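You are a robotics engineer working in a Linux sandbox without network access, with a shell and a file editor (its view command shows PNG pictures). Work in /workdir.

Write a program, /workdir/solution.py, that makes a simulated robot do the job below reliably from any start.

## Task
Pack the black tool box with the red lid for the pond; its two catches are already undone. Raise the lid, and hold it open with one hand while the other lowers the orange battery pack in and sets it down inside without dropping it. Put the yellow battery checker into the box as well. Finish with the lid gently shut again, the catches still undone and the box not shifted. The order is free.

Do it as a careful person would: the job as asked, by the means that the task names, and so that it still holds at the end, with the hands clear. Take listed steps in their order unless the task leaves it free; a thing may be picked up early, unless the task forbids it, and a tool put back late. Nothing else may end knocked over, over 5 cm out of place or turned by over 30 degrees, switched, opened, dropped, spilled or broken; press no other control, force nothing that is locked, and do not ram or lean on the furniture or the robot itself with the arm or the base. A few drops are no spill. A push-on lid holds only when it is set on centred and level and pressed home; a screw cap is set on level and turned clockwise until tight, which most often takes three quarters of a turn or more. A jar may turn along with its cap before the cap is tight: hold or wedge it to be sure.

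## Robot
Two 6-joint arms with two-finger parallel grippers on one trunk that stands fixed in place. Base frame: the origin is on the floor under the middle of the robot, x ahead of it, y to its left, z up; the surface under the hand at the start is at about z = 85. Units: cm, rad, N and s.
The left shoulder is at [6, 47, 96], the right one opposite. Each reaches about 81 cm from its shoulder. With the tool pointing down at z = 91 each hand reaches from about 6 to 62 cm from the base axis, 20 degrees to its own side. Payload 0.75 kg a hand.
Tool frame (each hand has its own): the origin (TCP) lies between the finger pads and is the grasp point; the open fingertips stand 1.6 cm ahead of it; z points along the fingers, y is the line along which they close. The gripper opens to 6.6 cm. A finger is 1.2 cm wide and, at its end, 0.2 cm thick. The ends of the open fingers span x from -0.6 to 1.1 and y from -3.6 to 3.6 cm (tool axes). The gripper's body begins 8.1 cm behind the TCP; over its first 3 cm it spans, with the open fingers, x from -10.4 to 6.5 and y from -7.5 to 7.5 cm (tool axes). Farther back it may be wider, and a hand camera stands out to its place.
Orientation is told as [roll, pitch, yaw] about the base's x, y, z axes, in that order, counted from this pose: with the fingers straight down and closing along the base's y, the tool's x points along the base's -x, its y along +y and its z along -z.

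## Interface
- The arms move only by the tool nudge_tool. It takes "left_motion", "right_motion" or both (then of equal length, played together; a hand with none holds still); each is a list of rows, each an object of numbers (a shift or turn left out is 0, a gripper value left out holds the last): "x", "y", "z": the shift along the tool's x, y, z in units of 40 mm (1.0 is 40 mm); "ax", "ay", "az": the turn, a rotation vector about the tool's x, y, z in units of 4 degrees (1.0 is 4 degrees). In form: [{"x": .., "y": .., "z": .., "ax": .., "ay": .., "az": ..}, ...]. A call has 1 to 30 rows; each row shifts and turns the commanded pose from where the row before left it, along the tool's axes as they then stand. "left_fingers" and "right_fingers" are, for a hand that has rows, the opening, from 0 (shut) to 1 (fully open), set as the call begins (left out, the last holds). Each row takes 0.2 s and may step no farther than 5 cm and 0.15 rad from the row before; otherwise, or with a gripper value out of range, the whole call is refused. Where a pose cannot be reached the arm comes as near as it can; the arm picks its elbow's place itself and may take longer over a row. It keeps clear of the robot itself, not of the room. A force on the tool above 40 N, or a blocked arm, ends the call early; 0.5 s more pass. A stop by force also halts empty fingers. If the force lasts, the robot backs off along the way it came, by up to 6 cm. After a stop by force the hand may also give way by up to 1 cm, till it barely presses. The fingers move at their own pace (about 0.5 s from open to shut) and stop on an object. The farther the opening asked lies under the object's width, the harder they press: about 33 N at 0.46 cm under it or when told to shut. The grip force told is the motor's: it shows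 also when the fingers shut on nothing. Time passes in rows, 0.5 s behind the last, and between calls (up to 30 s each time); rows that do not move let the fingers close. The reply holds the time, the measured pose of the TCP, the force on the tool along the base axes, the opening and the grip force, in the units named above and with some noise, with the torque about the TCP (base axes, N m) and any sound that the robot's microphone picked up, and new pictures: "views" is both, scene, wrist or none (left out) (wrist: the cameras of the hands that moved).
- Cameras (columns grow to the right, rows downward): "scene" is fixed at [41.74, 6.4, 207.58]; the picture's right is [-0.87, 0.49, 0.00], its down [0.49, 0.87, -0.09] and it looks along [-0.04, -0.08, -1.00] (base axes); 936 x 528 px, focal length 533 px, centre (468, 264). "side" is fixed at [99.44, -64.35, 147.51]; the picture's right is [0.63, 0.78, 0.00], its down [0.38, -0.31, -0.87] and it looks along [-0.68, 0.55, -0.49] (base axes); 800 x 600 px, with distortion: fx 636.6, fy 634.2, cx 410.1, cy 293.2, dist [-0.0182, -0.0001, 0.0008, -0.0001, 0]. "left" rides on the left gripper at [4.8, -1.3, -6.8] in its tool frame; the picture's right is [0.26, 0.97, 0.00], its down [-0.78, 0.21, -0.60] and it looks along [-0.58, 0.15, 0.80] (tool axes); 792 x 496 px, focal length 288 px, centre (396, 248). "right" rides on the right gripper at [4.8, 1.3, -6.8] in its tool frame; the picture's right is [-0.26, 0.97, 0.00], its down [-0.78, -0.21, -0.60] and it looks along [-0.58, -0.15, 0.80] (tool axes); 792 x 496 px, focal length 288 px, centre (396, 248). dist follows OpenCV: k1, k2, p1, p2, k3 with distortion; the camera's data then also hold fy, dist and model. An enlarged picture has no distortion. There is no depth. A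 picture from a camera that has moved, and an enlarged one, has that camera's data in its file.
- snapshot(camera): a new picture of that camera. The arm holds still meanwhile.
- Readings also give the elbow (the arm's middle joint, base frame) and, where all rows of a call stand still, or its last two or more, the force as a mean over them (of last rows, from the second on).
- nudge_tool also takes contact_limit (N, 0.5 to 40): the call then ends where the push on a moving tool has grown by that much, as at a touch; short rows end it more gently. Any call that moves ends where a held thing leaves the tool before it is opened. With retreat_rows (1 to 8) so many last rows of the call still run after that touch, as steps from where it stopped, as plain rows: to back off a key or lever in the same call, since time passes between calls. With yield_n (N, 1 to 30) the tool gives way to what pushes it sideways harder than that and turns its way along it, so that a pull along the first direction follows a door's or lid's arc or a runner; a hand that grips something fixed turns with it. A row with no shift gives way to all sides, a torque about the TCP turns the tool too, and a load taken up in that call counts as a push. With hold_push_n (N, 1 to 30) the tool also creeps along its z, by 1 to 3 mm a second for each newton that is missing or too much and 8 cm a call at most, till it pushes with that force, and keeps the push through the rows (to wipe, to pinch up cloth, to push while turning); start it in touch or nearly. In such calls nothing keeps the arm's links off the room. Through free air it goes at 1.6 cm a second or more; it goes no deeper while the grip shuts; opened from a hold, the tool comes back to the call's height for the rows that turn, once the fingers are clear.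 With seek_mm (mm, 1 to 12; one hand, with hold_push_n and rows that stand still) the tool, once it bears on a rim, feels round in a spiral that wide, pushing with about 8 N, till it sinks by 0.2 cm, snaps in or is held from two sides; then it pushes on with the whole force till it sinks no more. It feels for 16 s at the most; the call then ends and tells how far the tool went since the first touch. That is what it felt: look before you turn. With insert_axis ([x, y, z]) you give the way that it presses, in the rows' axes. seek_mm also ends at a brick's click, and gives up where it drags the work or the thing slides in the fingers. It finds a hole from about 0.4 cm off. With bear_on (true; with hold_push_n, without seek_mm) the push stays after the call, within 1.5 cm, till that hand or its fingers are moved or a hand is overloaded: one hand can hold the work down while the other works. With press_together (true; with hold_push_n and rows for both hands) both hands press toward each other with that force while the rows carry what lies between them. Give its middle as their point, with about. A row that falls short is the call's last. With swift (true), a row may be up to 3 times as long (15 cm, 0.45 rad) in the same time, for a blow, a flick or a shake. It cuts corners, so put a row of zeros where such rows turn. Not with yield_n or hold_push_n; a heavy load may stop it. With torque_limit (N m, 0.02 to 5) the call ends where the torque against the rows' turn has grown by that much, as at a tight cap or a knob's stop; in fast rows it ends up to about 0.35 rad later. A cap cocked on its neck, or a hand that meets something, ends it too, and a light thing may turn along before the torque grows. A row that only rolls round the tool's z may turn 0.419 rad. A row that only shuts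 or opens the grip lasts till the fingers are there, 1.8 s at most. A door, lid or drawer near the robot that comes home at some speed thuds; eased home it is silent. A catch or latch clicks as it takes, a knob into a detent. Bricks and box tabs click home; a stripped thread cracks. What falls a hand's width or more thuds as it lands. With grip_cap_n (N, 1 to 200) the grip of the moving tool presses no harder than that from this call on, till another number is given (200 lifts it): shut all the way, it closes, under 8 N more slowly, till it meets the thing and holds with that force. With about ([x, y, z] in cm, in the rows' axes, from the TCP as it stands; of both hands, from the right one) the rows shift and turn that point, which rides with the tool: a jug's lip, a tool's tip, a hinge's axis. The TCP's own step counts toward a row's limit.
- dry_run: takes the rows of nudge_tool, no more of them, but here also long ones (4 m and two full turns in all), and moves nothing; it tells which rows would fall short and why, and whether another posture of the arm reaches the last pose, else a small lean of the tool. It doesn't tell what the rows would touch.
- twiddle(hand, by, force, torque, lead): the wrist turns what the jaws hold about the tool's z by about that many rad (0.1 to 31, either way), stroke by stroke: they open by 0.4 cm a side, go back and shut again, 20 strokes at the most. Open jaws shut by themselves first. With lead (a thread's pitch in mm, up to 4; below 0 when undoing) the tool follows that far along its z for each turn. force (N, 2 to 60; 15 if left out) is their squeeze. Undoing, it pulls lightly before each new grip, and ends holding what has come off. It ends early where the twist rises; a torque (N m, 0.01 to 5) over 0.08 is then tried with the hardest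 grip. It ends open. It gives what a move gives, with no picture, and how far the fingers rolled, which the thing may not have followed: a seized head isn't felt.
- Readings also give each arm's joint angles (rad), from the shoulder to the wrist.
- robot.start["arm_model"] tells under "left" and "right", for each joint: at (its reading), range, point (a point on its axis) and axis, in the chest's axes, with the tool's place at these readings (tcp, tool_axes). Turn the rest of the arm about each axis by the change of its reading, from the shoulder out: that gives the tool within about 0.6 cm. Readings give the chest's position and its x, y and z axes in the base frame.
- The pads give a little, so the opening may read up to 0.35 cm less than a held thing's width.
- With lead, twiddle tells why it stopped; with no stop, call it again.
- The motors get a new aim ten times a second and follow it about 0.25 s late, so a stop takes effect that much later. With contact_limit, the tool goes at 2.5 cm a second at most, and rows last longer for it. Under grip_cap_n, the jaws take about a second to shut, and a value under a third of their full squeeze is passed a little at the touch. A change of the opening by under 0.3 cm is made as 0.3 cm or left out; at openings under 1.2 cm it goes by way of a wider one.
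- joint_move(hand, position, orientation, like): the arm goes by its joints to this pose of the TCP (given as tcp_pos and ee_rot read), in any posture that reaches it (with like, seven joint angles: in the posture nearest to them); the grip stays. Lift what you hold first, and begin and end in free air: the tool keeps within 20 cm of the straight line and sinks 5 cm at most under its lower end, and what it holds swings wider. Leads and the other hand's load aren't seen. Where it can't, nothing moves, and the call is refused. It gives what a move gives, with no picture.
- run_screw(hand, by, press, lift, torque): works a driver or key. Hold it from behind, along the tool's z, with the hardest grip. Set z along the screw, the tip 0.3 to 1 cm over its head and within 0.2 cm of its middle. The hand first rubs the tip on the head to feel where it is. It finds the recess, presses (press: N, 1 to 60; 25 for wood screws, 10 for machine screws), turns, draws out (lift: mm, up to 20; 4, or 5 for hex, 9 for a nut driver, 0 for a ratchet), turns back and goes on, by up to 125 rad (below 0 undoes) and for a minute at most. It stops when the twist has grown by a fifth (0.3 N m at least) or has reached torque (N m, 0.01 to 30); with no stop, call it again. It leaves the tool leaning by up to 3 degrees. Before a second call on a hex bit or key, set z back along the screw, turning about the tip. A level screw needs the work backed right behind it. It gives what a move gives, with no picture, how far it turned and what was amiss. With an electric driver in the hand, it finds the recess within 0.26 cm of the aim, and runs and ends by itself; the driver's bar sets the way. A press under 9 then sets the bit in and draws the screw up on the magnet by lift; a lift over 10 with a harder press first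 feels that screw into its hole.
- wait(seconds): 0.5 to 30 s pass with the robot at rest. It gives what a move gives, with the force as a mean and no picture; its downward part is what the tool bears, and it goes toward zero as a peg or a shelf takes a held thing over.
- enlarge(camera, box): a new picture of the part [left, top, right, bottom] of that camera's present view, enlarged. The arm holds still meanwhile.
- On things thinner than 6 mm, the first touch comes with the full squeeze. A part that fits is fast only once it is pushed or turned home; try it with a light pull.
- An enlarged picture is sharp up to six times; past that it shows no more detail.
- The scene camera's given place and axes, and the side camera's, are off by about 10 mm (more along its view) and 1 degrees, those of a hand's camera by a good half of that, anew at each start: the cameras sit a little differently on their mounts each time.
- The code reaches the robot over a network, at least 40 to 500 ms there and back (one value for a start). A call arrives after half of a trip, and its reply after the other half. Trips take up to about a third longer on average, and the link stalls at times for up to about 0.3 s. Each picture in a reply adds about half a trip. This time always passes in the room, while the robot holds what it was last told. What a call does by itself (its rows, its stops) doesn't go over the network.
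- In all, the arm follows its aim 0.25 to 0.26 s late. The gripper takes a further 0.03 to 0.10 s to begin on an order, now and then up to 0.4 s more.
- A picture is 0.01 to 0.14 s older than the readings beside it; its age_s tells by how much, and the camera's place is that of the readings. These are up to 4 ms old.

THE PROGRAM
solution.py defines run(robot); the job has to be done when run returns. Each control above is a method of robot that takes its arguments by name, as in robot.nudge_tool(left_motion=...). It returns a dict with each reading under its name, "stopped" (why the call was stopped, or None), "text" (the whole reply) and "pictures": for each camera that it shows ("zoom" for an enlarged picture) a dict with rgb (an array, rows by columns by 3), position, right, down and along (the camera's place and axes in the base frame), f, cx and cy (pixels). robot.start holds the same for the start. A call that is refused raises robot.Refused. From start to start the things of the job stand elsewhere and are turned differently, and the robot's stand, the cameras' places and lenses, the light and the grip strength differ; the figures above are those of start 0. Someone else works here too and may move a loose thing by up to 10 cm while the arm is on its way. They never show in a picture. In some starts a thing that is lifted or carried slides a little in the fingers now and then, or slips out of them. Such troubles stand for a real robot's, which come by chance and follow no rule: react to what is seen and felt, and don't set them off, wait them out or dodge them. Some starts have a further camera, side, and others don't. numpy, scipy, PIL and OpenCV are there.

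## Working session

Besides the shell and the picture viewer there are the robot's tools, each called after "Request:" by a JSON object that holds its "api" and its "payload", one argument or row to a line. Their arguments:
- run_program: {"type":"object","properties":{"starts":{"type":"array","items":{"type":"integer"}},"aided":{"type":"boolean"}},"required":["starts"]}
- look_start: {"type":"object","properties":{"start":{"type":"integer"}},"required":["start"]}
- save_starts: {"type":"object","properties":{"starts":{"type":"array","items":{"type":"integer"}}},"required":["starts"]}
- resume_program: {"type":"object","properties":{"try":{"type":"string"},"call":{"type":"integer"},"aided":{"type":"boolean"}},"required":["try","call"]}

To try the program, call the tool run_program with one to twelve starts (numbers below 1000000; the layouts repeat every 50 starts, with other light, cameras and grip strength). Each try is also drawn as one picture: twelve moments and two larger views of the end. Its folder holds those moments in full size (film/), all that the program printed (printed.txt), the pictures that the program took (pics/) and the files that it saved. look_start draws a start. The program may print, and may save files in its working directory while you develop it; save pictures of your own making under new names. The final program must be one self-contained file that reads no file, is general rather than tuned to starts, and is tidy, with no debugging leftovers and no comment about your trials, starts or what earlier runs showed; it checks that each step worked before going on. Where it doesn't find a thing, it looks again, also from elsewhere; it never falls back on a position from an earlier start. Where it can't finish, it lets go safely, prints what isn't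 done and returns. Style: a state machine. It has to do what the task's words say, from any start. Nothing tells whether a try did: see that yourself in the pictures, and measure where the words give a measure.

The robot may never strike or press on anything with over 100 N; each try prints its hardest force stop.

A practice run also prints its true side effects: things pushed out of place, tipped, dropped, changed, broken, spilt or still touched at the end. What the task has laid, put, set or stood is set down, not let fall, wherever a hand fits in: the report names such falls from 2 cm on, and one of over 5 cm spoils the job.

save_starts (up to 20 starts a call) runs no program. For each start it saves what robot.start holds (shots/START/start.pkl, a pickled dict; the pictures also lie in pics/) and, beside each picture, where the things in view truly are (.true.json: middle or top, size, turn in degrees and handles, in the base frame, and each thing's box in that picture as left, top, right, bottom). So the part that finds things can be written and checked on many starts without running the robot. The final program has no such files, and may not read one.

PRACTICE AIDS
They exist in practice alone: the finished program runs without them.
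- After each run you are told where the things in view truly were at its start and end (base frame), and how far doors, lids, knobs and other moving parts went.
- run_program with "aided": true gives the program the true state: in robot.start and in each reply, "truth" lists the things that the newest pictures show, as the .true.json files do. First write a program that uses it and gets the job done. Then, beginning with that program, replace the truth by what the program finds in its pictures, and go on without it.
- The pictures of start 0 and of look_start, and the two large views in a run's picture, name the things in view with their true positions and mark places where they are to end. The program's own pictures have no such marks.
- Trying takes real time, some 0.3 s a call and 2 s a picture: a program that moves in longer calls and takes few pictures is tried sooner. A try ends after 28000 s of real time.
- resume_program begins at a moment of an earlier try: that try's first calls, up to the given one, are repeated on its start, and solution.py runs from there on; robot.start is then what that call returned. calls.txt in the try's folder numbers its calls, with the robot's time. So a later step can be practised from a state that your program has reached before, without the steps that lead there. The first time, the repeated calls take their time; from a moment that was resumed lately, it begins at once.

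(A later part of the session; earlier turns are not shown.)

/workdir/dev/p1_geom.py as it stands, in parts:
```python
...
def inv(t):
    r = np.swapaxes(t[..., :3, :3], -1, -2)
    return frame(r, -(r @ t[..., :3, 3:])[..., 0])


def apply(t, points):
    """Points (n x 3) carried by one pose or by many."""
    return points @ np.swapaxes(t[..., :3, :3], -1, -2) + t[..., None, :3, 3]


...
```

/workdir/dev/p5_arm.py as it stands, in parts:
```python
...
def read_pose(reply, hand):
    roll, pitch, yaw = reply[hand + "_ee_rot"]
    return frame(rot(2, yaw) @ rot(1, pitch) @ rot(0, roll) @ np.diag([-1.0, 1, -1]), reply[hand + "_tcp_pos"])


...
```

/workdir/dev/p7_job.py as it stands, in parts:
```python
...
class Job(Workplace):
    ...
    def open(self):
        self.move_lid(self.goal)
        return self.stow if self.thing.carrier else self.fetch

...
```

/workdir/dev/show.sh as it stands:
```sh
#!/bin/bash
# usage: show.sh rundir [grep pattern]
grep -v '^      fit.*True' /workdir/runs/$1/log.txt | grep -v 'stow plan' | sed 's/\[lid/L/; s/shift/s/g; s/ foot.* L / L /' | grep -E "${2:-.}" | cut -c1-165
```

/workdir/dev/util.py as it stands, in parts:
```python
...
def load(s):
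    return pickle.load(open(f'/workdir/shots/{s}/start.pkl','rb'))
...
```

```bash
cd /workdir/dev; ./show.sh 011_start9; echo ------; ./show.sh 011_start17 'setback|HEARD|MOVED|STOP|see_thing|pick|choose'
```

```text
#18 survey box [43.48 -3.85  4.8 ] true [43.05 -3.7  -1.47] off [ 0.5 -0.3 -0.  -1.4 -0.5  0.2] [-1.4 -0.2 -0.8  3.1  0.8  1. ] L -0.0 s [0. 0.] 0.0]
#18 choose find  L -0.0 s [0. 0.] 0.0]
#20 see_thing False h5.1 L0.0 pack bel [ 45.98 -27.1 ] 50 true [45.9, -26.4, 87.5] 47.0 tilt 0 L -0.0 s [0. 0.] 0.0]
#21 see_thing False h5.1 L0.0 pack bel [ 45.98 -27.1 ] 50 true [45.9, -26.4, 87.5] 47.0 tilt 0 L -0.0 s [0. 0.] 0.0]
#23 see_thing True h5.1 L0.0 pack bel [ 46.04 -26.41] 45 true [45.9, -26.4, 87.5] 47.0 tilt 0 L -0.0 s [0. 0.] 0.0]
#23 choose find  L -0.0 s [0. 0.] 0.0]
#25 see_thing True h2.2 L0.0 checker bel [35.81 36.33] 136 true [35.9, 36.5, 86.5] -43.0 tilt 0 L -0.0 s [0. 0.] 0.0]
#25 choose pass_over checker right l-bar 80 L -0.0 s [0. 0.] 0.0]
#28 see_thing True h2.2 L0.0 checker bel [36.11 36.56] 136 true [35.9, 36.5, 86.5] -43.0 tilt 0 L -0.0 s [0. 0.] 0.0]
#32 see_thing True h2.2 L0.0 checker bel [35.96 36.62] 136 true [35.9, 36.5, 86.5] -43.0 tilt 0 L -0.0 s [0. 0.] 0.0]
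#37 see_load [ 0.06 -0.16] -1 true tilt 0 L -0.0 s [0. 0.] 0.0]
#40 see_load [ 0.08 -0.19] 0 true tilt 0 L -0.0 s [0. 0.] 0.0]
#40 pick True left tilt 22 w 5.13 checker bel [ 0.08 -0.19] 0 true [37.6, 35.0, 94.5] -44.0 tilt 0 L -0.0 s [0. 0.] 0.0]
#47 see_load [ 0.03 -0.12] -0 true tilt 1 L -0.0 s [0. 0.] 0.0]
#51 leave z 102.72 checker bel [27.29 -2.13] -84 true [27.0, -2.0, 104.5] 96.0 tilt 1 L -0.0 s [0. 0.] 0.0]
#57 see_thing True h2.2 L18.15 checker bel [27.32 -2.09] 96 true [27.0, -2.0, 104.4] 96.0 tilt 0 L -0.0 s [0. 0.] 0.0]
#58 choose fetch checker right l-bar 80 L -0.0 s [0. 0.] 0.0]
#60 see_thing True h2.2 L18.15 checker bel [27.28 -2.05] 95 true [27.0, -2.0, 104.4] 96.0 tilt 0 L -0.0 s [0. 0.] 0.0]
#64 see_thing False h2.2 L18.15 checker bel [27.28 -2.05] 95 true [29.0, -10.7, 104.4] 96.0 tilt 0 L -0.0 s [0. 0.] 0.0]
#65 pick False right tilt 23 w 6.61 checker bel [27.28 -2.05] 95 true [29.0, -10.7, 104.4] 96.0 tilt 0 L -0.0 s [0. 0.] 0.0]
#65 setback the checker isn't where it was -> choose L -0.0 s [0. 0.] 0.0]
#65 choose find  L -0.0 s [0. 0.] 0.0]
#67 see_thing False h2.2 L18.15 checker bel [27.28 -2.05] 95 true [29.0, -10.7, 104.4] 96.0 tilt 0 L -0.0 s [0. 0.] 0.0]
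#68 see_thing False h2.2 L18.15 checker bel [27.28 -2.05] 95 true [29.0, -10.7, 104.4] 96.0 tilt 0 L -0.0 s [0. 0.] 0.0]
#70 see_thing True h2.2 L18.15 checker bel [ 29.17 -10.82] 96 true [29.0, -10.7, 104.4] 96.0 tilt 0 L -0.0 s [0. 0.] 0.0]
#70 choose fetch checker right l-bar 80 L -0.0 s [0. 0.] 0.0]
#72 see_thing True h2.2 L18.15 checker bel [ 29.17 -10.66] 96 true [29.0, -10.7, 104.4] 96.0 tilt 0 L -0.0 s [0. 0.] 0.0]
#75 see_thing True h2.2 L18.15 checker bel [ 29.18 -10.51] 96 true [29.0, -10.7, 104.4] 96.0 tilt 0 L -0.0 s [0. 0.] 0.0]
#78 see_load [ 0.16 -0.07] -1 true tilt 0 L -0.0 s [0. 0.] 0.0]
#81 see_load [ 0.17 -0.09] -1 true tilt 0 L -0.0 s [0. 0.] 0.0]
#81 pick True right tilt 23 w 5.13 checker bel [ 0.17 -0.09] -1 true [29.2, -12.8, 112.4] 97.0 tilt 0 L -0.0 s [0. 0.] 0.0]
#94 pinch l-bar w 2.0 err [ 0.05 -0.19  0.05] L -0.0 s [ 0.1 -0.1] 0.0]
#97 turn_lid RAISES the left arm fell short
#97 setback the left arm fell short -> recover L 16.2 s [0.29 0.88] -1.1]
#98 recover choose state 136 bel lid 16.1 s [0.23 0.89] -1.4 L 16.4 s [0.29 0.88] -1.1]
#98 choose open checker right l-bar 80 L 16.4 s [0.29 0.88] -1.1]
#104 turn_lid l-bar 37 w 2.02 bel lid 39.6 s [ 0.21 -0.36] 1.2 L 39.8 s [ 0.22 -0.18] 1.2]
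#108 turn_lid l-bar 59 w 2.02 bel lid 58.9 s [0.23 0.14] 0.6 L 57.7 s [0.32 0.61] 0.6]
#112 turn_lid RAISES the left arm fell short
#112 setback the left arm fell short -> recover L 61.4 s [-0.61  4.17] -1.7]
      fit 113 False 69 0.39 [-2.1  9.1 -0.4] [-2.2 -0.7 -0.6]
#113 recover choose state 148 bel lid 63.7 s [-0.63  3.6 ] -1.1 L 61.4 s [-0.61  4.17] -1.7]
#113 choose open checker right l-bar 80 L 61.4 s [-0.61  4.17] -1.7]
#118 turn_lid l-bar 80 w 1.91 bel lid 79.7 s [ 0.31 -0.08] 0.3 L 74.5 s [0.42 1.71] 0.6]
#129 see_load [ 0.16 -0.06] -1 true tilt 1 L 74.5 s [0.42 1.71] 0.6]
#131 leave z 85.39 checker bel [32.46 -3.27] 130 true [32.0, -3.4, 86.9] 130.0 tilt 0 L 74.5 s [0.42 1.71] 0.6]
#140 see_thing True h2.2 L0.4 checker bel [32.26 -3.33] 129 true [32.0, -3.4, 86.9] 130.0 tilt 0 L 74.6 s [0.42 1.71] 0.6]
#140 choose open pack right l-bar 80 L 74.6 s [0.42 1.71] 0.6]
#142 see_thing True h5.1 L0.0 pack bel [ 46.42 -25.85] 47 true [45.9, -26.4, 87.5] 47.0 tilt 0 L 74.6 s [0.42 1.71] 0.6]
#149 see_thing True h5.1 L0.0 pack bel [ 46.28 -26.04] 47 true [45.9, -26.4, 87.5] 47.0 tilt 0 L 74.6 s [0.42 1.71] 0.6]
      fit 157 False 21 0.47 [-0.  -0.9  0. ] [-0.1 -0.   0.1]
#157 see_load [0. 0.] 0 true tilt 2 L 74.6 s [0.42 1.71] 0.6]
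#160 see_load [-0.14  0.26] 1 true tilt 3 L 74.6 s [0.42 1.71] 0.6]
#160 pick True right tilt 25 w 2.84 pack bel [-0.14  0.26] 1 true [44.8, -28.3, 95.1] 46.0 tilt 3 L 74.6 s [0.42 1.71] 0.6]
#169 see_load [-0.15  0.3 ] 1 true tilt 5 L 74.6 s [0.42 1.71] 0.6]
#173 leave z 85.56 pack bel [43.09 -1.52] 59 true [42.5, -1.7, 88.0] 59.0 tilt 3 L 74.6 s [0.42 1.71] 0.6]
#182 see_thing True h5.1 L0.4 pack bel [43.1  -1.73] 58 true [42.6, -1.7, 87.9] 59.0 tilt 0 L 74.7 s [0.42 1.71] 0.6]
#182 choose shut  L 74.7 s [0.42 1.71] 0.6]
#189 turn_lid l-bar 57 w 1.89 bel lid 57.3 s [ 0.07 -0.25] -0.2 L 46.8 s [0.02 2.31] 0.6]
#193 turn_lid RAISES the left arm fell short
#193 shut RAISES the left arm fell short
#193 setback the left arm fell short -> recover L 22.9 s [-0.18  1.82] 1.2]
#195 recover choose state 141 bel lid 23.7 s [-0.21  1.54] 1.7 L 23.3 s [-0.08  1.84] 1.8]
#195 choose shut  L 23.3 s [-0.08  1.84] 1.8]
#199 turn_lid l-bar 6 w 1.93 bel lid 6.8 s [-0.02 -0.51] 0.8 L 7.6 s [ 0.02 -0.59] 0.6]
   HEARD 202 heard: thud
#203 turn_lid l-bar 0 w 1.94 bel lid -0.2 s [-0.21 -0.11] -0.0 L -0.0 s [-0.1 -0.1] 0.0]
#207 unpinch l-bar bel lid -0.2 s [-0.22 -0.11] -0.0 L -0.0 s [-0.1 -0.1] 0.0]
#211 shut bel lid -0.3 s [-0.21 -0.09] -0.1 L -0.0 s [-0.1 -0.1] 0.0]
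calls 211 pics 58 real 478 cpu 32
------
#19 choose find  L -0.0 s [0. 0.] 0.0]
#21 see_thing False h5.1 L0.0 pack bel [ 43.98 -30.49] 90 true [43.3, -30.8, 87.5] -84.0 tilt 0 L -0.0 s [0. 0.] 0.0]
#22 see_thing False h5.1 L0.0 pack bel [ 43.98 -30.49] 90 true [43.3, -30.8, 87.5] -84.0 tilt 0 L -0.0 s [0. 0.] 0.0]
#24 see_thing True h5.1 L0.0 pack bel [ 44.62 -29.82] 93 true [43.3, -30.8, 87.5] -84.0 tilt 0 L -0.0 s [0. 0.] 0.0]
#24 choose find  L -0.0 s [0. 0.] 0.0]
#26 see_thing False h2.2 L0.0 checker bel [44.88 30.83] 0 true [44.4, 30.5, 86.5] 174.0 tilt 0 L -0.0 s [0. 0.] 0.0]
#27 see_thing False h2.2 L0.0 checker bel [44.88 30.83] 0 true [44.4, 30.5, 86.5] 174.0 tilt 0 L -0.0 s [0. 0.] 0.0]
#29 see_thing True h2.2 L0.0 checker bel [45.27 30.59] 173 true [44.4, 30.5, 86.5] 174.0 tilt 0 L -0.0 s [0. 0.] 0.0]
#29 choose pass_over checker right l+bar 80 L -0.0 s [0. 0.] 0.0]
#32 see_thing True h2.2 L0.0 checker bel [44.95 30.99] 174 true [44.4, 30.5, 86.5] 174.0 tilt 0 L -0.0 s [0. 0.] 0.0]
   MOVED 33 battery checker [44.4, 30.5, 86.5] 174.0 -> [45.0, 30.6, 86.5] 174.0
   MOVED 34 battery checker [45.0, 30.6, 86.5] 174.0 -> [53.9, 33.0, 86.5] 151.0
#36 see_thing True h2.2 L0.0 checker bel [54.74 33.81] 152 true [53.9, 33.0, 86.5] 151.0 tilt 0 L -0.0 s [0. 0.] 0.0]
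#37 pick False left tilt 22 w 6.61 checker bel [54.74 33.81] 152 true [53.9, 33.0, 86.5] 151.0 tilt 0 L -0.0 s [0. 0.] 0.0]
#37 setback the checker isn't where it was -> choose L -0.0 s [0. 0.] 0.0]
#37 choose pass_over checker right l+bar 80 L -0.0 s [0. 0.] 0.0]
#39 see_thing True h2.2 L0.0 checker bel [54.48 33.79] 152 true [53.9, 33.0, 86.5] 151.0 tilt 0 L -0.0 s [0. 0.] 0.0]
#46 see_thing True h2.2 L0.0 checker bel [54.42 33.9 ] 151 true [53.9, 33.0, 86.5] 151.0 tilt 0 L -0.0 s [0. 0.] 0.0]
#53 pick True left tilt 22 w 5.13 checker bel [-0.2  -0.16] 1 true [52.0, 33.8, 94.1] 151.0 tilt 1 L -0.0 s [0. 0.] 0.0]
#65 see_thing True h2.2 L18.15 checker bel [27.57  2.47] 77 true [27.0, 2.4, 104.4] 77.0 tilt 0 L -0.0 s [0. 0.] 0.0]
#66 choose fetch checker right l+bar 80 L -0.0 s [0. 0.] 0.0]
#68 see_thing True h2.2 L18.15 checker bel [27.24  2.85] 78 true [27.0, 2.4, 104.4] 77.0 tilt 0 L -0.0 s [0. 0.] 0.0]
#72 see_thing True h2.2 L18.15 checker bel [27.29  2.87] 78 true [27.0, 2.4, 104.4] 77.0 tilt 0 L -0.0 s [0. 0.] 0.0]
#83 pick True right tilt 24 w 5.13 checker bel [ 0.04 -0.24] 1 true [26.5, 0.4, 112.7] 77.0 tilt 0 L -0.0 s [0. 0.] 0.0]
#140 see_thing False h2.2 L0.4 checker bel [35.7   3.29] 55 true [35.2, 2.9, 86.9] 55.0 tilt 0 L 77.1 s [-0.11  0.8 ] -0.6]
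#142 see_thing True h2.2 L0.4 checker bel [35.63  3.36] 54 true [35.2, 2.9, 86.9] 55.0 tilt 0 L 77.1 s [-0.11  0.8 ] -0.6]
#142 choose open pack right l+bar 80 L 77.1 s [-0.11  0.8 ] -0.6]
#144 see_thing True h5.1 L0.0 pack bel [ 44.14 -30.15] 96 true [43.3, -30.8, 87.5] -84.0 tilt 0 L 77.1 s [-0.11  0.8 ] -0.6]
#150 see_thing True h5.1 L0.0 pack bel [ 44.13 -30.24] 97 true [43.3, -30.8, 87.5] -84.0 tilt 0 L 77.1 s [-0.11  0.8 ] -0.6]
#159 pick True right tilt 21 w 2.74 pack bel [-0.17  0.01] 4 true [43.4, -32.6, 95.3] -84.0 tilt 1 L 77.1 s [-0.01  0.8 ] -0.6]
#186 see_thing True h5.1 L0.4 pack bel [45.52  2.76] 53 true [45.0, 2.0, 87.9] -127.0 tilt 0 L 77.2 s [-0.01  0.8 ] -0.6]
#186 choose shut  L 77.2 s [-0.01  0.8 ] -0.6]
```

```bash
cd /workdir/dev; ./show.sh 011_start18 'setback|HEARD|MOVED|STOP|choose|calls|shut'; echo ------; ./show.sh 011_start2 'setback|HEARD|MOVED|STOP|choose|calls|shut'; cat ../runs/011_start9/printed.txt | tail -20
```

```text
#19 choose find  L -0.0 s [0. 0.] 0.0]
#22 choose find  L -0.0 s [0. 0.] 0.0]
#24 choose open pack right l+side 80 L -0.0 s [0. 0.] 0.0]
#95 choose open checker left r+side 90 L 80.1 s [0.21 0.21] -0.6]
#159 choose shut  L 91.7 s [ 0.23 -0.38] -1.8]
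#219 shut bel lid -1.1 s [ 0.27 -0.11] 0.1 L -0.0 s [0.1 0. ] 0.0]
calls 219 pics 62 real 617 cpu 37
------
#18 choose find  L -0.0 s [0. 0.] 0.0]
#21 choose find  L -0.0 s [0. 0.] 0.0]
#23 choose open pack right l+side 80 L -0.0 s [0. 0.] 0.0]
#106 choose open checker left r+front 80 L 80.3 s [0.3  0.19] 0.6]
#152 choose shut  L 81.0 s [0.3  0.19] 1.1]
#210 shut bel lid -0.6 s [ 0.04 -0.16] -1.0 L -0.0 s [ 0.   -0.19] -0.6]
calls 210 pics 60 real 550 cpu 37
Setback: the checker isn't where it was
Setback: the left arm fell short
Setback: the left arm fell short
Setback: the left arm fell short
The box is packed and shut.
```

```bash
cd /workdir/runs/011_start9; ls; ls film | head -20; sed -n 92,120p calls.txt | cut -c1-220; sed -n 183,208p calls.txt | cut -c1-220
```

```text
calls.txt
data.pkl
film
film.png
fit_000_00.jpg
fit_000_01.jpg
fit_001_02.jpg
fit_002_03.jpg
fit_004_04.jpg
fit_007_05.jpg
fit_010_06.jpg
fit_013_07.jpg
fit_015_08.jpg
fit_017_09.jpg
fit_023_10.jpg
fit_025_11.jpg
fit_028_12.jpg
fit_032_13.jpg
fit_037_14.jpg
fit_040_15.jpg
fit_047_16.jpg
fit_057_17.jpg
fit_060_18.jpg
fit_070_19.jpg
fit_072_20.jpg
fit_075_21.jpg
fit_078_22.jpg
fit_081_23.jpg
fit_088_24.jpg
fit_089_25.jpg
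fit_092_26.jpg
fit_098_27.jpg
fit_098_28.jpg
fit_104_29.jpg
fit_108_30.jpg
fit_113_31.jpg
fit_113_32.jpg
fit_118_33.jpg
fit_119_34.jpg
fit_129_35.jpg
fit_140_36.jpg
fit_142_37.jpg
fit_149_38.jpg
fit_157_39.jpg
fit_160_40.jpg
fit_161_41.jpg
fit_169_42.jpg
fit_182_43.jpg
fit_189_44.jpg
fit_195_45.jpg
fit_195_46.jpg
fit_199_47.jpg
fit_203_48.jpg
fit_207_49.jpg
fit_211_50.jpg
fits.pkl
log.txt
pics
printed.txt
solution.py
00_0s.png
01_21s.png
02_44s.png
03_65s.png
04_91s.png
05_118s.png
06_147s.png
07_191s.png
08_224s.png
09_275s.png
10_323s.png
11_379s.png
92 203.9 s snapshot
93 205.2 s nudge_tool
94 207.0 s nudge_tool
95 209.6 s nudge_tool
96 211.1 s nudge_tool
97 212.1 s nudge_tool
98 212.2 s snapshot
99 214.7 s nudge_tool
100 216.1 s nudge_tool
101 217.4 s nudge_tool
102 218.4 s nudge_tool
103 219.4 s nudge_tool
104 219.5 s enlarge
105 221.2 s nudge_tool
106 222.6 s nudge_tool
107 223.5 s nudge_tool
108 223.6 s enlarge
109 225.1 s nudge_tool
110 226.5 s nudge_tool
111 228.1 s nudge_tool
112 229.1 s nudge_tool
113 229.1 s snapshot
114 231.7 s nudge_tool
115 233.0 s nudge_tool
116 234.0 s nudge_tool
117 235.0 s nudge_tool
118 235.1 s enlarge
119 235.3 s enlarge
120 242.7 s nudge_tool
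183 331.7 s nudge_tool
184 333.3 s nudge_tool
185 334.7 s nudge_tool
186 336.1 s nudge_tool
187 337.0 s nudge_tool
188 338.0 s nudge_tool
189 338.1 s enlarge
190 340.0 s nudge_tool
191 341.4 s nudge_tool
192 342.7 s nudge_tool
193 343.7 s nudge_tool
194 345.3 s nudge_tool
195 345.3 s snapshot
196 347.2 s nudge_tool
197 349.8 s nudge_tool
198 350.8 s nudge_tool
199 350.8 s enlarge
200 357.1 s nudge_tool
201 358.1 s nudge_tool
202 359.1 s nudge_tool
203 359.2 s enlarge
204 360.9 s nudge_tool
205 362.8 s nudge_tool
206 363.8 s nudge_tool
207 363.8 s enlarge
208 370.6 s nudge_tool
```

```bash
cd /workdir/runs/011_start9; python3 -c "
import pickle,numpy as np
np.set_printoptions(suppress=True,precision=1,linewidth=190)
D=pickle.load(open('data.pkl','rb'))
for n,h,q0,cmd,r,_,l in D:
    if h=='left' and (82<=n<=120 or 183<=n<=208): print(n,'cmd',np.degrees(cmd[-1]),'read',np.degrees(r),'lag',np.degrees(cmd[-1]-r))
"
```

```text
83 cmd [  -0.3  -19.1   90.8 -130.2   26.1   82.9] read [  -0.3  -18.6   90.9 -129.8   26.3   82.5] lag [ 0.  -0.4 -0.2 -0.4 -0.2  0.3]
85 cmd [ -72.8   27.3   60.8 -130.   -67.4   82.9] read [ -72.4   28.9   60.3 -130.5  -68.2   83.3] lag [-0.4 -1.6  0.5  0.5  0.8 -0.4]
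86 cmd [ -73.1   25.8   61.3 -129.6  -66.7   82.4] read [ -72.7   28.    61.  -130.5  -67.1   82.9] lag [-0.4 -2.2  0.3  1.   0.4 -0.5]
87 cmd [ -73.2   25.1   61.1 -129.1  -67.    82.4] read [ -72.8   27.4   60.5 -129.9  -67.8   82.8] lag [-0.4 -2.3  0.6  0.8  0.8 -0.4]
90 cmd [ -70.9   27.8   59.9 -129.3  -64.2   83.2] read [ -70.6   29.2   59.6 -129.9  -64.9   83.2] lag [-0.3 -1.5  0.4  0.6  0.7 -0. ]
91 cmd [ -70.8   28.6   60.  -129.7  -63.9   83.6] read [ -70.4   30.1   59.5 -130.4  -64.6   83.9] lag [-0.4 -1.5  0.5  0.7  0.7 -0.3]
93 cmd [ -69.2   30.7   58.6 -129.9  -62.3   84. ] read [ -69.    32.3   58.  -130.7  -63.2   84.5] lag [-0.3 -1.6  0.6  0.8  0.9 -0.5]
95 cmd [ -68.    22.6   70.9 -126.9  -52.    72.9] read [ -68.    25.4   70.5 -127.8  -52.5   73.6] lag [ 0.  -2.8  0.4  0.9  0.5 -0.7]
96 cmd [ -66.2   14.3   82.1 -120.9  -42.8   59.3] read [ -66.5   17.2   82.1 -121.8  -43.2   59.4] lag [ 0.3 -2.9  0.   0.9  0.4 -0.1]
97 cmd [ -65.6   13.5   81.4 -120.8  -43.    59.9] read [ -65.8   17.    82.  -122.4  -43.4   60.7] lag [ 0.2 -3.5 -0.5  1.6  0.3 -0.8]
99 cmd [ -65.    13.1   88.2 -116.5  -38.2   49.7] read [ -64.4   13.2   87.4 -117.4  -38.6   50.3] lag [-0.6 -0.1  0.8  0.9  0.4 -0.6]
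100 cmd [ -64.6    9.4   94.8 -107.5  -33.4   35.6] read [ -63.9    9.4   94.  -108.1  -33.9   36.1] lag [-0.7  0.1  0.8  0.6  0.5 -0.5]
101 cmd [-64.    6.4 100.9 -95.9 -30.1  19. ] read [-63.2   6.  100.4 -96.4 -30.2  19.5] lag [-0.8  0.4  0.5  0.5  0.1 -0.5]
102 cmd [-64.4   7.  100.5 -96.2 -30.8  18.9] read [-63.6   6.  100.4 -95.9 -31.1  18.8] lag [-0.8  1.   0.1 -0.3  0.4  0.1]
103 cmd [-64.2   7.3 100.3 -96.8 -30.2  19.5] read [-63.5   6.  100.2 -96.2 -30.8  19.3] lag [-0.7  1.3  0.1 -0.6  0.6  0.2]
105 cmd [-62.    2.3 109.9 -74.3 -27.4  -8.9] read [-61.2   1.6 109.5 -74.8 -27.   -8.5] lag [-0.8  0.7  0.4  0.6 -0.4 -0.4]
106 cmd [-59.4  -1.1 118.6 -49.8 -30.3 -39.3] read [-58.8  -1.7 118.3 -50.3 -30.  -38.9] lag [-0.6  0.7  0.3  0.5 -0.3 -0.4]
107 cmd [-59.1  -1.3 118.6 -49.5 -30.4 -39.6] read [-58.5  -1.8 118.5 -49.6 -30.2 -39.3] lag [-0.6  0.5  0.1  0.1 -0.2 -0.3]
109 cmd [-57.4  -2.1 124.1 -36.2 -36.  -57.5] read [-56.8  -2.9 123.8 -36.9 -35.3 -56.5] lag [-0.7  0.8  0.3  0.7 -0.7 -1. ]
110 cmd [-56.1  -1.9 129.  -27.3 -43.8 -71.7] read [-55.1  -3.  128.6 -26.9 -42.8 -71.3] lag [-1.   1.1  0.4 -0.5 -1.  -0.4]
111 cmd [-55.   -0.3 133.2 -22.5 -52.8 -82.4] read [-54.   -2.6 132.6 -22.3 -52.  -82.8] lag [-1.   2.3  0.6 -0.2 -0.8  0.4]
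112 cmd [-55.2   1.8 133.6 -22.8 -52.7 -80.8] read [-54.   -2.2 132.6 -22.2 -53.  -83. ] lag [-1.2  4.   1.  -0.6  0.3  2.2]
114 cmd [-55.    2.3 132.9 -22.5 -63.1 -90.5] read [-54.7   2.3 132.9 -22.2 -63.6 -89.7] lag [-0.2  0.   0.  -0.3  0.5 -0.7]
115 cmd [-56.5   7.7 132.3 -24.3 -72.8 -97.9] read [-55.8   7.5 132.2 -23.8 -73.7 -97.4] lag [-0.6  0.2  0.1 -0.5  0.9 -0.5]
116 cmd [-57.3   8.1 132.5 -24.8 -71.9 -98. ] read [-56.1   7.6 132.1 -24.4 -73.9 -97.4] lag [-1.2  0.5  0.4 -0.3  2.  -0.5]
117 cmd [-57.5   8.2 132.7 -24.4 -71.1 -98. ] read [-56.1   7.4 132.1 -24.5 -73.4 -97.4] lag [-1.4  0.8  0.6  0.1  2.3 -0.6]
184 cmd [-57.8   4.4 129.9 -25.7 -60.6 -88.5] read [-56.9   4.3 129.2 -25.7 -62.  -87.5] lag [-0.9  0.1  0.7 -0.   1.4 -1.1]
185 cmd [-58.5   2.2 126.4 -28.5 -50.8 -78.4] read [-57.6   2.6 125.8 -28.7 -52.2 -77.2] lag [-0.9 -0.4  0.6  0.2  1.4 -1.2]
186 cmd [-59.5   1.  121.8 -34.  -41.6 -66. ] read [-59.2   2.1 121.4 -34.5 -42.8 -64.1] lag [-0.4 -1.1  0.4  0.5  1.2 -1.9]
187 cmd [-58.6  -0.5 121.5 -33.4 -42.1 -67.4] read [-59.2   2.  121.3 -34.3 -42.3 -64.9] lag [ 0.6 -2.5  0.2  0.9  0.2 -2.5]
188 cmd [-58.   -1.2 121.4 -33.2 -42.9 -67.4] read [-58.8   2.  121.3 -34.2 -42.3 -65. ] lag [ 0.7 -3.3  0.1  1.  -0.6 -2.4]
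190 cmd [-59.7   0.3 115.9 -44.1 -34.7 -50.5] read [-60.2   2.9 116.1 -45.  -35.2 -48.4] lag [ 0.5 -2.6 -0.2  0.9  0.4 -2.1]
191 cmd [-61.3   2.1 109.4 -59.6 -29.9 -29. ] read [-61.6   5.  110.  -60.2 -30.1 -27.4] lag [ 0.2 -2.9 -0.6  0.6  0.2 -1.6]
192 cmd [-63.1   4.8 102.4 -78.2 -28.7  -4.5] read [-63.2   8.2 103.5 -78.3 -29.   -3.5] lag [ 0.1 -3.4 -1.1  0.1  0.3 -1. ]
193 cmd [-63.4   4.1 101.2 -79.2 -28.7  -3.3] read [-63.7   8.3 102.3 -80.7 -29.1  -1.6] lag [ 0.3 -4.2 -1.1  1.4  0.4 -1.6]
196 cmd [-64.9  13.3  93.6 -98.5 -30.5  22.1] read [-65.2  12.3  92.8 -98.7 -31.   21.7] lag [0.3 1.  0.8 0.2 0.5 0.3]
197 cmd [ -65.9   19.6   85.  -112.5  -34.7   42.4] read [ -66.    18.6   84.1 -112.8  -35.3   41.9] lag [0.1 1.  0.9 0.3 0.6 0.5]
198 cmd [ -66.    20.1   85.6 -112.3  -34.1   42.8] read [ -66.    19.    84.3 -112.9  -34.7   42.4] lag [0.  1.1 1.3 0.6 0.6 0.4]
200 cmd [ -66.2   22.9   81.  -119.8  -37.7   55. ] read [ -66.5   21.7   79.4 -119.6  -38.4   53.9] lag [ 0.3  1.2  1.6 -0.2  0.7  1.1]
201 cmd [ -65.9   23.    81.8 -120.9  -37.9   55.8] read [ -66.5   21.7   79.6 -120.3  -38.7   55.4] lag [ 0.7  1.3  2.2 -0.6  0.8  0.4]
202 cmd [ -65.7   23.    82.1 -120.8  -37.7   54.7] read [ -66.5   21.7   79.9 -120.1  -38.5   54.9] lag [ 0.9  1.3  2.1 -0.7  0.8 -0.1]
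205 cmd [ -69.5   15.5   88.8 -120.   -41.1   53.6] read [ -70.1   14.1   86.8 -119.1  -41.8   54.1] lag [ 0.6  1.4  2.  -0.9  0.7 -0.5]
206 cmd [ -69.5   15.6   88.6 -120.4  -41.3   52.7] read [ -70.3   14.    86.8 -119.   -42.1   52.8] lag [ 0.8  1.6  1.8 -1.4  0.8 -0.2]
208 cmd [  -0.1  -18.3   91.9 -119.5  -25.1   52.6] read [   4.4  -19.4   91.6 -128.5  -21.9   56.4] lag [-4.5  1.1  0.3  9.  -3.2 -3.8]
```

```bash
cd /workdir/dev; ./show.sh 011_start2 | tail -14; cat exp_common.py | head -40
```

```text
#152 see_thing True h2.2 L0.4 checker bel [46.02 -0.66] 140 true [45.9, -0.4, 86.9] 140.0 tilt 0 L 81.0 s [0.3  0.19] 1.1]
#152 choose shut  L 81.0 s [0.3  0.19] 1.1]
#158 turn_lid r+front 58 w 0.38 bel lid 57.6 s [-0.14 -0.08] 0.4 L 57.0 s [ 0.1  -0.11] 0.6]
#163 turn_lid r+front 35 w 0.38 bel lid 35.5 s [-0.21 -0.19] 0.2 L 34.9 s [-0.   -0.21] 0.6]
#179 pinch l+lip w 0.78 err [-0.02 -0.17  0.21] L 33.8 s [ 0.5  -0.29] -0.6]
#182 unpinch r+front bel lid 34.1 s [ 0.36 -0.27] -0.8 L 33.8 s [ 0.5  -0.29] -0.6]
#190 turn_lid l+lip 6 w 0.8 bel lid 5.3 s [-0.91 -0.38] 0.3 L 5.7 s [-1.   -0.41] 0.6]
#195 turn_lid l+lip 0 w 0.8 bel lid -0.5 s [-0.01 -0.24] -0.9 L -0.0 s [-0.1  -0.29] -0.6]
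#197 turn_lid l+lip 0 w 0.82 bel lid -0.5 s [ 0.   -0.19] -1.0 L 0.1 s [-0.1  -0.19] -0.6]
#199 turn_lid l+lip 0 w 0.82 bel lid 0.3 s [ 0.01 -0.19] -1.0 L 0.9 s [-0.1  -0.19] -0.6]
#203 turn_lid l+lip 0 w 0.82 bel lid -0.6 s [ 0.01 -0.18] -1.0 L -0.0 s [-0.1  -0.19] -0.6]
#207 unpinch l+lip bel lid -0.5 s [ 0.03 -0.16] -1.1 L -0.0 s [ 0.   -0.19] -0.6]
#210 shut bel lid -0.6 s [ 0.04 -0.16] -1.0 L -0.0 s [ 0.   -0.19] -0.6]
calls 210 pics 60 real 550 cpu 37
import pickle
np.set_printoptions(suppress=True,precision=2,linewidth=170)
LOG=open('log.txt','w')
def log(*a): print(*a,file=LOG,flush=True)
def true_box(truth):
    L=[t for t in truth if t['name']=='tool box lid'][0]; piv=np.array(L['pivot']); hd=np.array(L['handles'][0])
    a=np.arctan2(hd[1]-piv[1],hd[0]-piv[0]); m=(piv+hd)/2
    return np.array([m[0]-.28*np.cos(a),m[1]-.28*np.sin(a),a])
def tr(r):
    T={t['name']:t for t in r['truth']}
    return (T.get('tool box lid',{}).get('now'),T.get('tool box',{}).get('centre'),T.get('tool box',{}).get('yaw'))
def clear(arm,qs,B):
    K=arm.kin; c,r=arm_balls(K,qs); f=finger_balls(6.6); c=np.concatenate([c,apply(K.forward(qs),f[:,:3])],-2); r=np.r_[r,f[:,3]]
    d=np.minimum(distance_to(c,B,span(-11,16,-20,20,0,21.5)),c[...,2]-96)-r
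    d[...,22:26]=10
    return d.min(-1)
def jmove(arm,g,B,m=2):
    rng=np.random.default_rng(0); q=arm.q
    for k in range(300):
        via=(q+g)/2+(k>0)*rng.normal(size=6)*.4
        seg=lambda a,b:np.linspace(a,b,int(abs(a-b).max()/.1)+2)[1:]
        path=np.vstack([seg(q,via),seg(via,g)])
        if clear(arm,path,B).min()>m and arm.kin.slack(path).min()>-.1: break
    else: raise Trouble('no path')
    arm.lead[:]=0
    s=arm.follow(path,pause=1)
    if s: log('STOP',s)
def see_box(arm,bel):
    v=arm.look(); f=bel.observe(v,redness(v),lid_edges,lambda:inv(v.camera())@bel.place('lid'),.03,.4)
    log('see',arm.hand,f.good,f.count,round(f.share,2),np.degrees(f.x[:3]),f.x[3:],'off',np.degrees(arm.error()),'box',bel['box'])
    return f
def setup(robot):
    bel=Belief(); arms={h:Arm(robot,bel,h) for h in('left','right')}
    bel.restart('box',true_box(robot.start['truth']),[.05,.05,.003])
    for h,a in arms.items():
        v=View(robot.start['pictures'][h]); f=bel.observe(v,darkness(v),finger_edges(6.6),lambda:inv(a.eye()),.5,.6)
        log('fingers',h,f.good,round(f.share,2),bel[h+' mount'])
    return bel,arms
def calibrate(arm,bel,n=3):
    K=arm.kin; B=bel.place('box'); rng=np.random.default_rng(0)
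```

```bash
cd /workdir/dev; cat > exp3.py <<'EOF'

def run(robot):
    np.set_printoptions(suppress=True,precision=2,linewidth=170)
    r=robot.snapshot(camera='scene')
    def lid(r): return [t for t in r['truth'] if t['name']=='tool box lid'][0]
    L=lid(r); piv=np.array(L['pivot']); ax=np.array(L['axis'],float)
    print('lid',L['now'],piv,ax)
    hand='left'
    P=read_pose(robot.wait(seconds=.5),hand)
    about=apply(inv(P),piv[None])[0]; a=P[:3,:3].T@ax
    def turn(deg,speed):
        n=max(1,int(round(abs(deg)/speed/.2))); heard=[]
        for k in range(0,n,30):
            rows=[dict(zip(('ax','ay','az'),map(float,a*deg/n/4)))]*min(30,n-k)
            r=robot.nudge_tool(left_motion=rows,about=about.tolist())
            heard+=[l for l in r['text'].split('\n') if 'heard' in l]
        return heard, lid(robot.snapshot(camera='scene'))['now']
    print('up',turn(4,5))
    for v in (2,4,7,10,15,25,2,4,7):
        print('speed',v,turn(-14,v),'up',turn(14,10))
    print('down',turn(-7,3))
    for k in range(12): print('step',turn(-.6,3))
EOF
cat p1_geom.py p2_shapes.py p3_vision.py p4_belief.py p5_arm.py exp3.py > ../solution.py
```

```text
(no output)
```

Request:
{"api": "resume_program", "payload": {
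  "try": "011_start2",
  "call": 190,
  "aided": true
}}

```text
start 2: the program ran to its end; ended at 404 s after 68 calls; force stops 0; side effects: tool box lid is still touched; picture: runs/012_start2/film.png
truly, at the start (base frame, cm): tool box lid middle [43.0, -7.8, 101.7], turned to -0.0 degrees (shut 0.0, open 105.0); radio battery pack middle [42.4, -43.0, 87.5], turned 57.0 degrees; tool box middle [42.8, -7.8, 91.1], turned -91.0 degrees; battery checker middle [39.5, 34.1, 86.5], turned -117.0 degrees; vice jaw middle [23.0, -72.0, 92.0], slid to 0.0 (shut 0.0, open 8.0); right tool box catch middle [30.3, -18.8, 93.7], turned to 100.0 degrees (shut 0.0, open 100.0); hull end cap middle [53.5, 50.0, 85.8], turned -90.0 degrees; vice screw bar middle [15.5, -72.0, 89.6], turned to 0.0 degrees (shut 0.0, open 200.0); deck hatch plate middle [55.0, -46.0, 85.3], turned -90.0 degrees; brass nut middle [55.2, -59.6, 86.6], turned 2.0 degrees; rudder push rod middle [64.6, 38.4, 95.9], slid to -0.0 (shut 0.0, open 0.7); steel parts dish middle [55.0, -63.0, 87.1], turned -90.0 degrees; brass nut middle [57.2, -60.0, 86.6], turned -90.0 degrees; port drive shaft middle [65.2, 44.6, 92.8], turned to -0.0 degrees (shut 0.0, open 360.0); brass nut middle [58.4, -61.8, 86.6], turned -67.0 degrees; rudder servo wheel middle [60.8, 24.3, 95.4], turned to 0.0 degrees (shut 0.0, open 45.0)
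truly, at the end (base frame, cm): tool box lid middle [42.0, -8.3, 101.7], turned to -0.0 degrees (shut 0.0, open 105.0); radio battery pack middle [45.4, -17.5, 87.9], turned -33.0 degrees; tool box middle [41.8, -8.3, 91.1], turned -91.0 degrees; battery checker middle [44.7, -1.2, 86.9], turned 140.0 degrees; left tool box catch middle [29.6, 3.0, 93.7], turned to 100.0 degrees (shut 0.0, open 100.0); right tool box catch middle [29.4, -19.4, 93.7], turned to 100.0 degrees (shut 0.0, open 100.0); vice jaw middle [23.0, -72.0, 92.0], slid to 0.0 (shut 0.0, open 8.0); small steel hex key middle [60.9, 6.7, 86.6], turned -54.0 degrees; tiny steel hex key middle [62.8, 3.9, 85.7], turned -54.0 degrees; medium steel hex key middle [61.3, 6.6, 86.7], turned -54.0 degrees; hex key holder middle [62.8, 6.1, 85.7], turned -54.0 degrees; large steel hex key middle [61.8, 6.4, 86.5], turned -54.0 degrees; tray power lead middle [56.2, 20.5, 92.1], turned to 0.0 degrees (shut 0.0, open -25.0); vice screw bar middle [15.5, -72.0, 89.6], turned to 0.0 degrees (shut 0.0, open 200.0); deck hatch plate middle [55.0, -46.0, 85.3], turned -90.0 degrees; thin hex key middle [62.2, 12.3, 85.1], turned -90.0 degrees
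truly, parts that move: tool box lid turns from 0 (shut) to 105 (open) degrees: -0 at the start, -0 to 81 on the way, -0 at the end; vice jaw slides from 0 (shut) to 80 (open) mm: 0 at the start, 0 to 0 on the way, 0 at the end; right tool box catch turns from 0 (shut) to 100 (open) degrees: 100 at the start, 100 to 100 on the way, 100 at the end; vice screw bar turns from 0 (shut) to 200 (open) degrees: 0 at the start, 0 to 0 on the way, 0 at the end; rudder push rod slides from 0 (shut) to 7 (open) mm: -0 at the start, -0 to -0 on the way, -0 at the end; port drive shaft turns from 0 (shut) to 360 (open) degrees: -0 at the start, -0 to -0 on the way, -0 at the end; rudder servo wheel turns from 0 (shut) to 45 (open) degrees: 0 at the start, 0 to 0 on the way, 0 at the end; left tool box catch turns from 0 (shut) to 100 (open) degrees: 100 at the start, 100 to 100 on the way, 100 at the end
lid 5.7 [52.8 -8.3 97.4] [0.01 1.   0.  ]
up ([], 7.4)
speed 2 ([], -0.0) up ([], 7.3)
speed 4 ([], -0.0) up ([], 7.2)
speed 7 (['heard: thud'], -0.0) up ([], 7.4)
speed 10 (['heard: thud'], -0.0) up ([], 7.6)
speed 15 (['heard: thud'], -0.0) up ([], 7.3)
speed 25 (['heard: thud'], -0.0) up ([], 7.4)
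speed 2 (['heard: thud'], -0.0) up ([], 7.4)
speed 4 ([], -0.0) up ([], 7.6)
speed 7 (['heard: thud'], -0.0) up ([], 7.6)
down ([], 5.7)
step ([], 5.7)
step ([], 5.2)
step ([], 4.6)
step ([], 3.2)
step ([], 2.9)
step ([], 2.3)
step ([], 1.8)
step ([], 1.3)
step ([], 0.4)
step ([], -0.0)
step ([], -0.0)
step ([], -0.0)
```

```bash
cd /workdir/dev; cat > exp3.py <<'EOF'

def run(robot):
    np.set_printoptions(suppress=True,precision=2,linewidth=170)
    r=robot.snapshot(camera='scene')
    def lid(r): return [t for t in r['truth'] if t['name']=='tool box lid'][0]
    L=lid(r); piv=np.array(L['pivot']); ax=np.array(L['axis'],float)
    hand='left'
    P=read_pose(robot.wait(seconds=.5),hand)
    about=apply(inv(P),piv[None])[0]; a=P[:3,:3].T@ax
    def turn(deg,speed):
        n=max(1,int(round(abs(deg)/speed/.2))); heard=''
        for k in range(0,n,30):
            rows=[dict(zip(('ax','ay','az'),map(float,a*deg/n/4)))]*min(30,n-k)
            r=robot.nudge_tool(left_motion=rows,about=about.tolist())
            heard+='T' if 'heard' in r['text'] else '.'
        return heard
    turn(-8,3); rng=np.random.default_rng(0)
    for v in (3,1.5,.7):
        out=[]
        for k in range(12):
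            d=rng.uniform(8,11); turn(d,10)
            if k==0: print('open to',lid(robot.snapshot(camera='scene'))['now'])
            out.append(turn(-d,v))
        print(v,out,lid(robot.snapshot(camera='scene'))['now'])
EOF
cat p1_geom.py p2_shapes.py p3_vision.py p4_belief.py p5_arm.py exp3.py > ../solution.py
```

```text
(no output)
```

Request:
{"api": "resume_program", "payload": {
  "try": "011_start2",
  "call": 190,
  "aided": true
}}

```text
start 2: the program ran to its end; ended at 713 s after 111 calls; force stops 0; side effects: tool box lid is still touched; picture: runs/013_start2/film.png
truly, at the start (base frame, cm): tool box lid middle [43.0, -7.8, 101.7], turned to -0.0 degrees (shut 0.0, open 105.0); radio battery pack middle [42.4, -43.0, 87.5], turned 57.0 degrees; tool box middle [42.8, -7.8, 91.1], turned -91.0 degrees; battery checker middle [39.5, 34.1, 86.5], turned -117.0 degrees; vice jaw middle [23.0, -72.0, 92.0], slid to 0.0 (shut 0.0, open 8.0); right tool box catch middle [30.3, -18.8, 93.7], turned to 100.0 degrees (shut 0.0, open 100.0); hull end cap middle [53.5, 50.0, 85.8], turned -90.0 degrees; vice screw bar middle [15.5, -72.0, 89.6], turned to 0.0 degrees (shut 0.0, open 200.0); deck hatch plate middle [55.0, -46.0, 85.3], turned -90.0 degrees; brass nut middle [55.2, -59.6, 86.6], turned 2.0 degrees; rudder push rod middle [64.6, 38.4, 95.9], slid to -0.0 (shut 0.0, open 0.7); steel parts dish middle [55.0, -63.0, 87.1], turned -90.0 degrees; brass nut middle [57.2, -60.0, 86.6], turned -90.0 degrees; port drive shaft middle [65.2, 44.6, 92.8], turned to -0.0 degrees (shut 0.0, open 360.0); brass nut middle [58.4, -61.8, 86.6], turned -67.0 degrees; rudder servo wheel middle [60.8, 24.3, 95.4], turned to 0.0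 degrees (shut 0.0, open 45.0)
truly, at the end (base frame, cm): tool box lid middle [42.1, -8.3, 101.7], turned to -0.0 degrees (shut 0.0, open 105.0); tool box middle [41.9, -8.3, 91.1], turned -90.0 degrees; left tool box catch middle [29.6, 3.0, 93.7], turned to 100.0 degrees (shut 0.0, open 100.0); right tool box catch middle [29.4, -19.4, 93.7], turned to 100.0 degrees (shut 0.0, open 100.0); vice jaw middle [23.0, -72.0, 92.0], slid to 0.0 (shut 0.0, open 8.0); small steel hex key middle [60.9, 6.7, 86.6], turned -54.0 degrees; tiny steel hex key middle [62.8, 3.9, 85.7], turned -54.0 degrees; medium steel hex key middle [61.3, 6.6, 86.7], turned -54.0 degrees; hex key holder middle [62.8, 6.1, 85.7], turned -54.0 degrees; large steel hex key middle [61.8, 6.4, 86.5], turned -54.0 degrees; vice screw bar middle [15.5, -72.0, 89.6], turned to 0.0 degrees (shut 0.0, open 200.0); tray power lead middle [56.2, 20.5, 92.1], turned to 0.0 degrees (shut 0.0, open -25.0); deck hatch plate middle [55.0, -46.0, 85.3], turned -90.0 degrees; thin hex key middle [62.2, 12.3, 85.1], turned -90.0 degrees; long ball-end hex key middle [66.7, -0.2, 85.3], turned -90.0 degrees; brass nut middle [55.2, -59.6, 86.6], turned 2.0 degrees
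truly, parts that move: tool box lid turns from 0 (shut) to 105 (open) degrees: -0 at the start, -0 to 8.2 on the way, -0 at the end; vice jaw slides from 0 (shut) to 80 (open) mm: 0 at the start, 0 to 0 on the way, 0 at the end; right tool box catch turns from 0 (shut) to 100 (open) degrees: 100 at the start, 100 to 100 on the way, 100 at the end; vice screw bar turns from 0 (shut) to 200 (open) degrees: 0 at the start, 0 to 0 on the way, 0 at the end; rudder push rod slides from 0 (shut) to 7 (open) mm: -0 at the start, -0 to -0 on the way, -0 at the end; port drive shaft turns from 0 (shut) to 360 (open) degrees: -0 at the start, -0 to -0 on the way, -0 at the end; rudder servo wheel turns from 0 (shut) to 45 (open) degrees: 0 at the start, 0 to 0 on the way, 0 at the end; left tool box catch turns from 0 (shut) to 100 (open) degrees: 100 at the start, 100 to 100 on the way, 100 at the end
open to 5.5
3 ['.', '.', '.', '.', '.', '.', '.', '.', '.', '.', '.', '.'] 0.7
open to 5.9
1.5 ['..', '.', '..', '.', '..', '..', '.', '..', '.', '.', '..', '..'] 1.3
open to 5.7
0.7 ['...', '...', '...', '...', '...', '...', '...', '...', '..', '...', '...', '...'] -0.0
```

```bash
cd /workdir/dev; python3 - <<'EOF'
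s=open('exp3.py').read()
s=s.replace("turn(-8,3)","turn(-10.5,3)").replace("d=rng.uniform(8,11)","d=rng.uniform(14,17)").replace("out.append(turn(-d,v))","turn(8.5-d,10); out.append(turn(-8.5,v))").replace("(3,1.5,.7)","(4,2,1,.5)").replace("range(12)","range(10)")
open('exp3.py','w').write(s)
EOF
cat p1_geom.py p2_shapes.py p3_vision.py p4_belief.py p5_arm.py exp3.py > ../solution.py
```

```text
(no output)
```

Request:
{"api": "resume_program", "payload": {
  "try": "011_start2",
  "call": 190,
  "aided": true
}}

```text
start 2: the program ran to its end; ended at 836 s after 161 calls; force stops 0; side effects: tool box lid is still touched; picture: runs/014_start2/film.png
truly, at the start (base frame, cm): tool box lid middle [43.0, -7.8, 101.7], turned to -0.0 degrees (shut 0.0, open 105.0); radio battery pack middle [42.4, -43.0, 87.5], turned 57.0 degrees; tool box middle [42.8, -7.8, 91.1], turned -91.0 degrees; battery checker middle [39.5, 34.1, 86.5], turned -117.0 degrees; vice jaw middle [23.0, -72.0, 92.0], slid to 0.0 (shut 0.0, open 8.0); right tool box catch middle [30.3, -18.8, 93.7], turned to 100.0 degrees (shut 0.0, open 100.0); hull end cap middle [53.5, 50.0, 85.8], turned -90.0 degrees; vice screw bar middle [15.5, -72.0, 89.6], turned to 0.0 degrees (shut 0.0, open 200.0); deck hatch plate middle [55.0, -46.0, 85.3], turned -90.0 degrees; brass nut middle [55.2, -59.6, 86.6], turned 2.0 degrees; rudder push rod middle [64.6, 38.4, 95.9], slid to -0.0 (shut 0.0, open 0.7); steel parts dish middle [55.0, -63.0, 87.1], turned -90.0 degrees; brass nut middle [57.2, -60.0, 86.6], turned -90.0 degrees; port drive shaft middle [65.2, 44.6, 92.8], turned to -0.0 degrees (shut 0.0, open 360.0); brass nut middle [58.4, -61.8, 86.6], turned -67.0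 degrees; rudder servo wheel middle [60.8, 24.3, 95.4], turned to 0.0 degrees (shut 0.0, open 45.0)
truly, at the end (base frame, cm): tool box lid middle [42.2, -8.4, 101.7], turned to -0.0 degrees (shut 0.0, open 105.0); tool box middle [42.0, -8.4, 91.1], turned -91.0 degrees; left tool box catch middle [29.8, 3.0, 93.7], turned to 100.0 degrees (shut 0.0, open 100.0); right tool box catch middle [29.4, -19.4, 93.7], turned to 100.0 degrees (shut 0.0, open 100.0); vice jaw middle [23.0, -72.0, 92.0], slid to 0.0 (shut 0.0, open 8.0); small steel hex key middle [60.9, 6.7, 86.6], turned -54.0 degrees; tiny steel hex key middle [62.8, 3.9, 85.7], turned -54.0 degrees; medium steel hex key middle [61.3, 6.6, 86.7], turned -54.0 degrees; hex key holder middle [62.8, 6.1, 85.7], turned -54.0 degrees; large steel hex key middle [61.8, 6.4, 86.5], turned -54.0 degrees; vice screw bar middle [15.5, -72.0, 89.6], turned to 0.0 degrees (shut 0.0, open 200.0); tray power lead middle [56.2, 20.5, 92.1], turned to 0.0 degrees (shut 0.0, open -25.0); deck hatch plate middle [55.0, -46.0, 85.3], turned -90.0 degrees; long ball-end hex key middle [66.7, -0.2, 85.3], turned -90.0 degrees; thin hex key middle [62.2, 12.3, 85.1], turned -90.0 degrees; brass nut middle [55.2, -59.6, 86.6], turned 2.0 degrees
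truly, parts that move: tool box lid turns from 0 (shut) to 105 (open) degrees: -0 at the start, -0 to 9.7 on the way, -0 at the end; vice jaw slides from 0 (shut) to 80 (open) mm: 0 at the start, 0 to 0 on the way, 0 at the end; right tool box catch turns from 0 (shut) to 100 (open) degrees: 100 at the start, 100 to 100 on the way, 100 at the end; vice screw bar turns from 0 (shut) to 200 (open) degrees: 0 at the start, 0 to 0 on the way, 0 at the end; rudder push rod slides from 0 (shut) to 7 (open) mm: -0 at the start, -0 to -0 on the way, -0 at the end; port drive shaft turns from 0 (shut) to 360 (open) degrees: -0 at the start, -0 to -0 on the way, -0 at the end; rudder servo wheel turns from 0 (shut) to 45 (open) degrees: 0 at the start, 0 to 0 on the way, 0 at the end; left tool box catch turns from 0 (shut) to 100 (open) degrees: 100 at the start, 100 to 100 on the way, 100 at the end
open to 9.1
4 ['.', 'T', '.', '.', 'T', '.', '.', '.', '.', '.'] -0.0
open to 9.5
2 ['.', '.', 'T', '.', '.', '.', '.', 'T', '.', '.'] -0.0
open to 7.5
1 ['..', '..', '..', '..', '..', 'T.', '..', '..', '..', '..'] -0.0
open to 8.0
0.5 ['...', '.T.', '...', '...', '...', '...', '...', '...', '...', '...'] -0.0
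```

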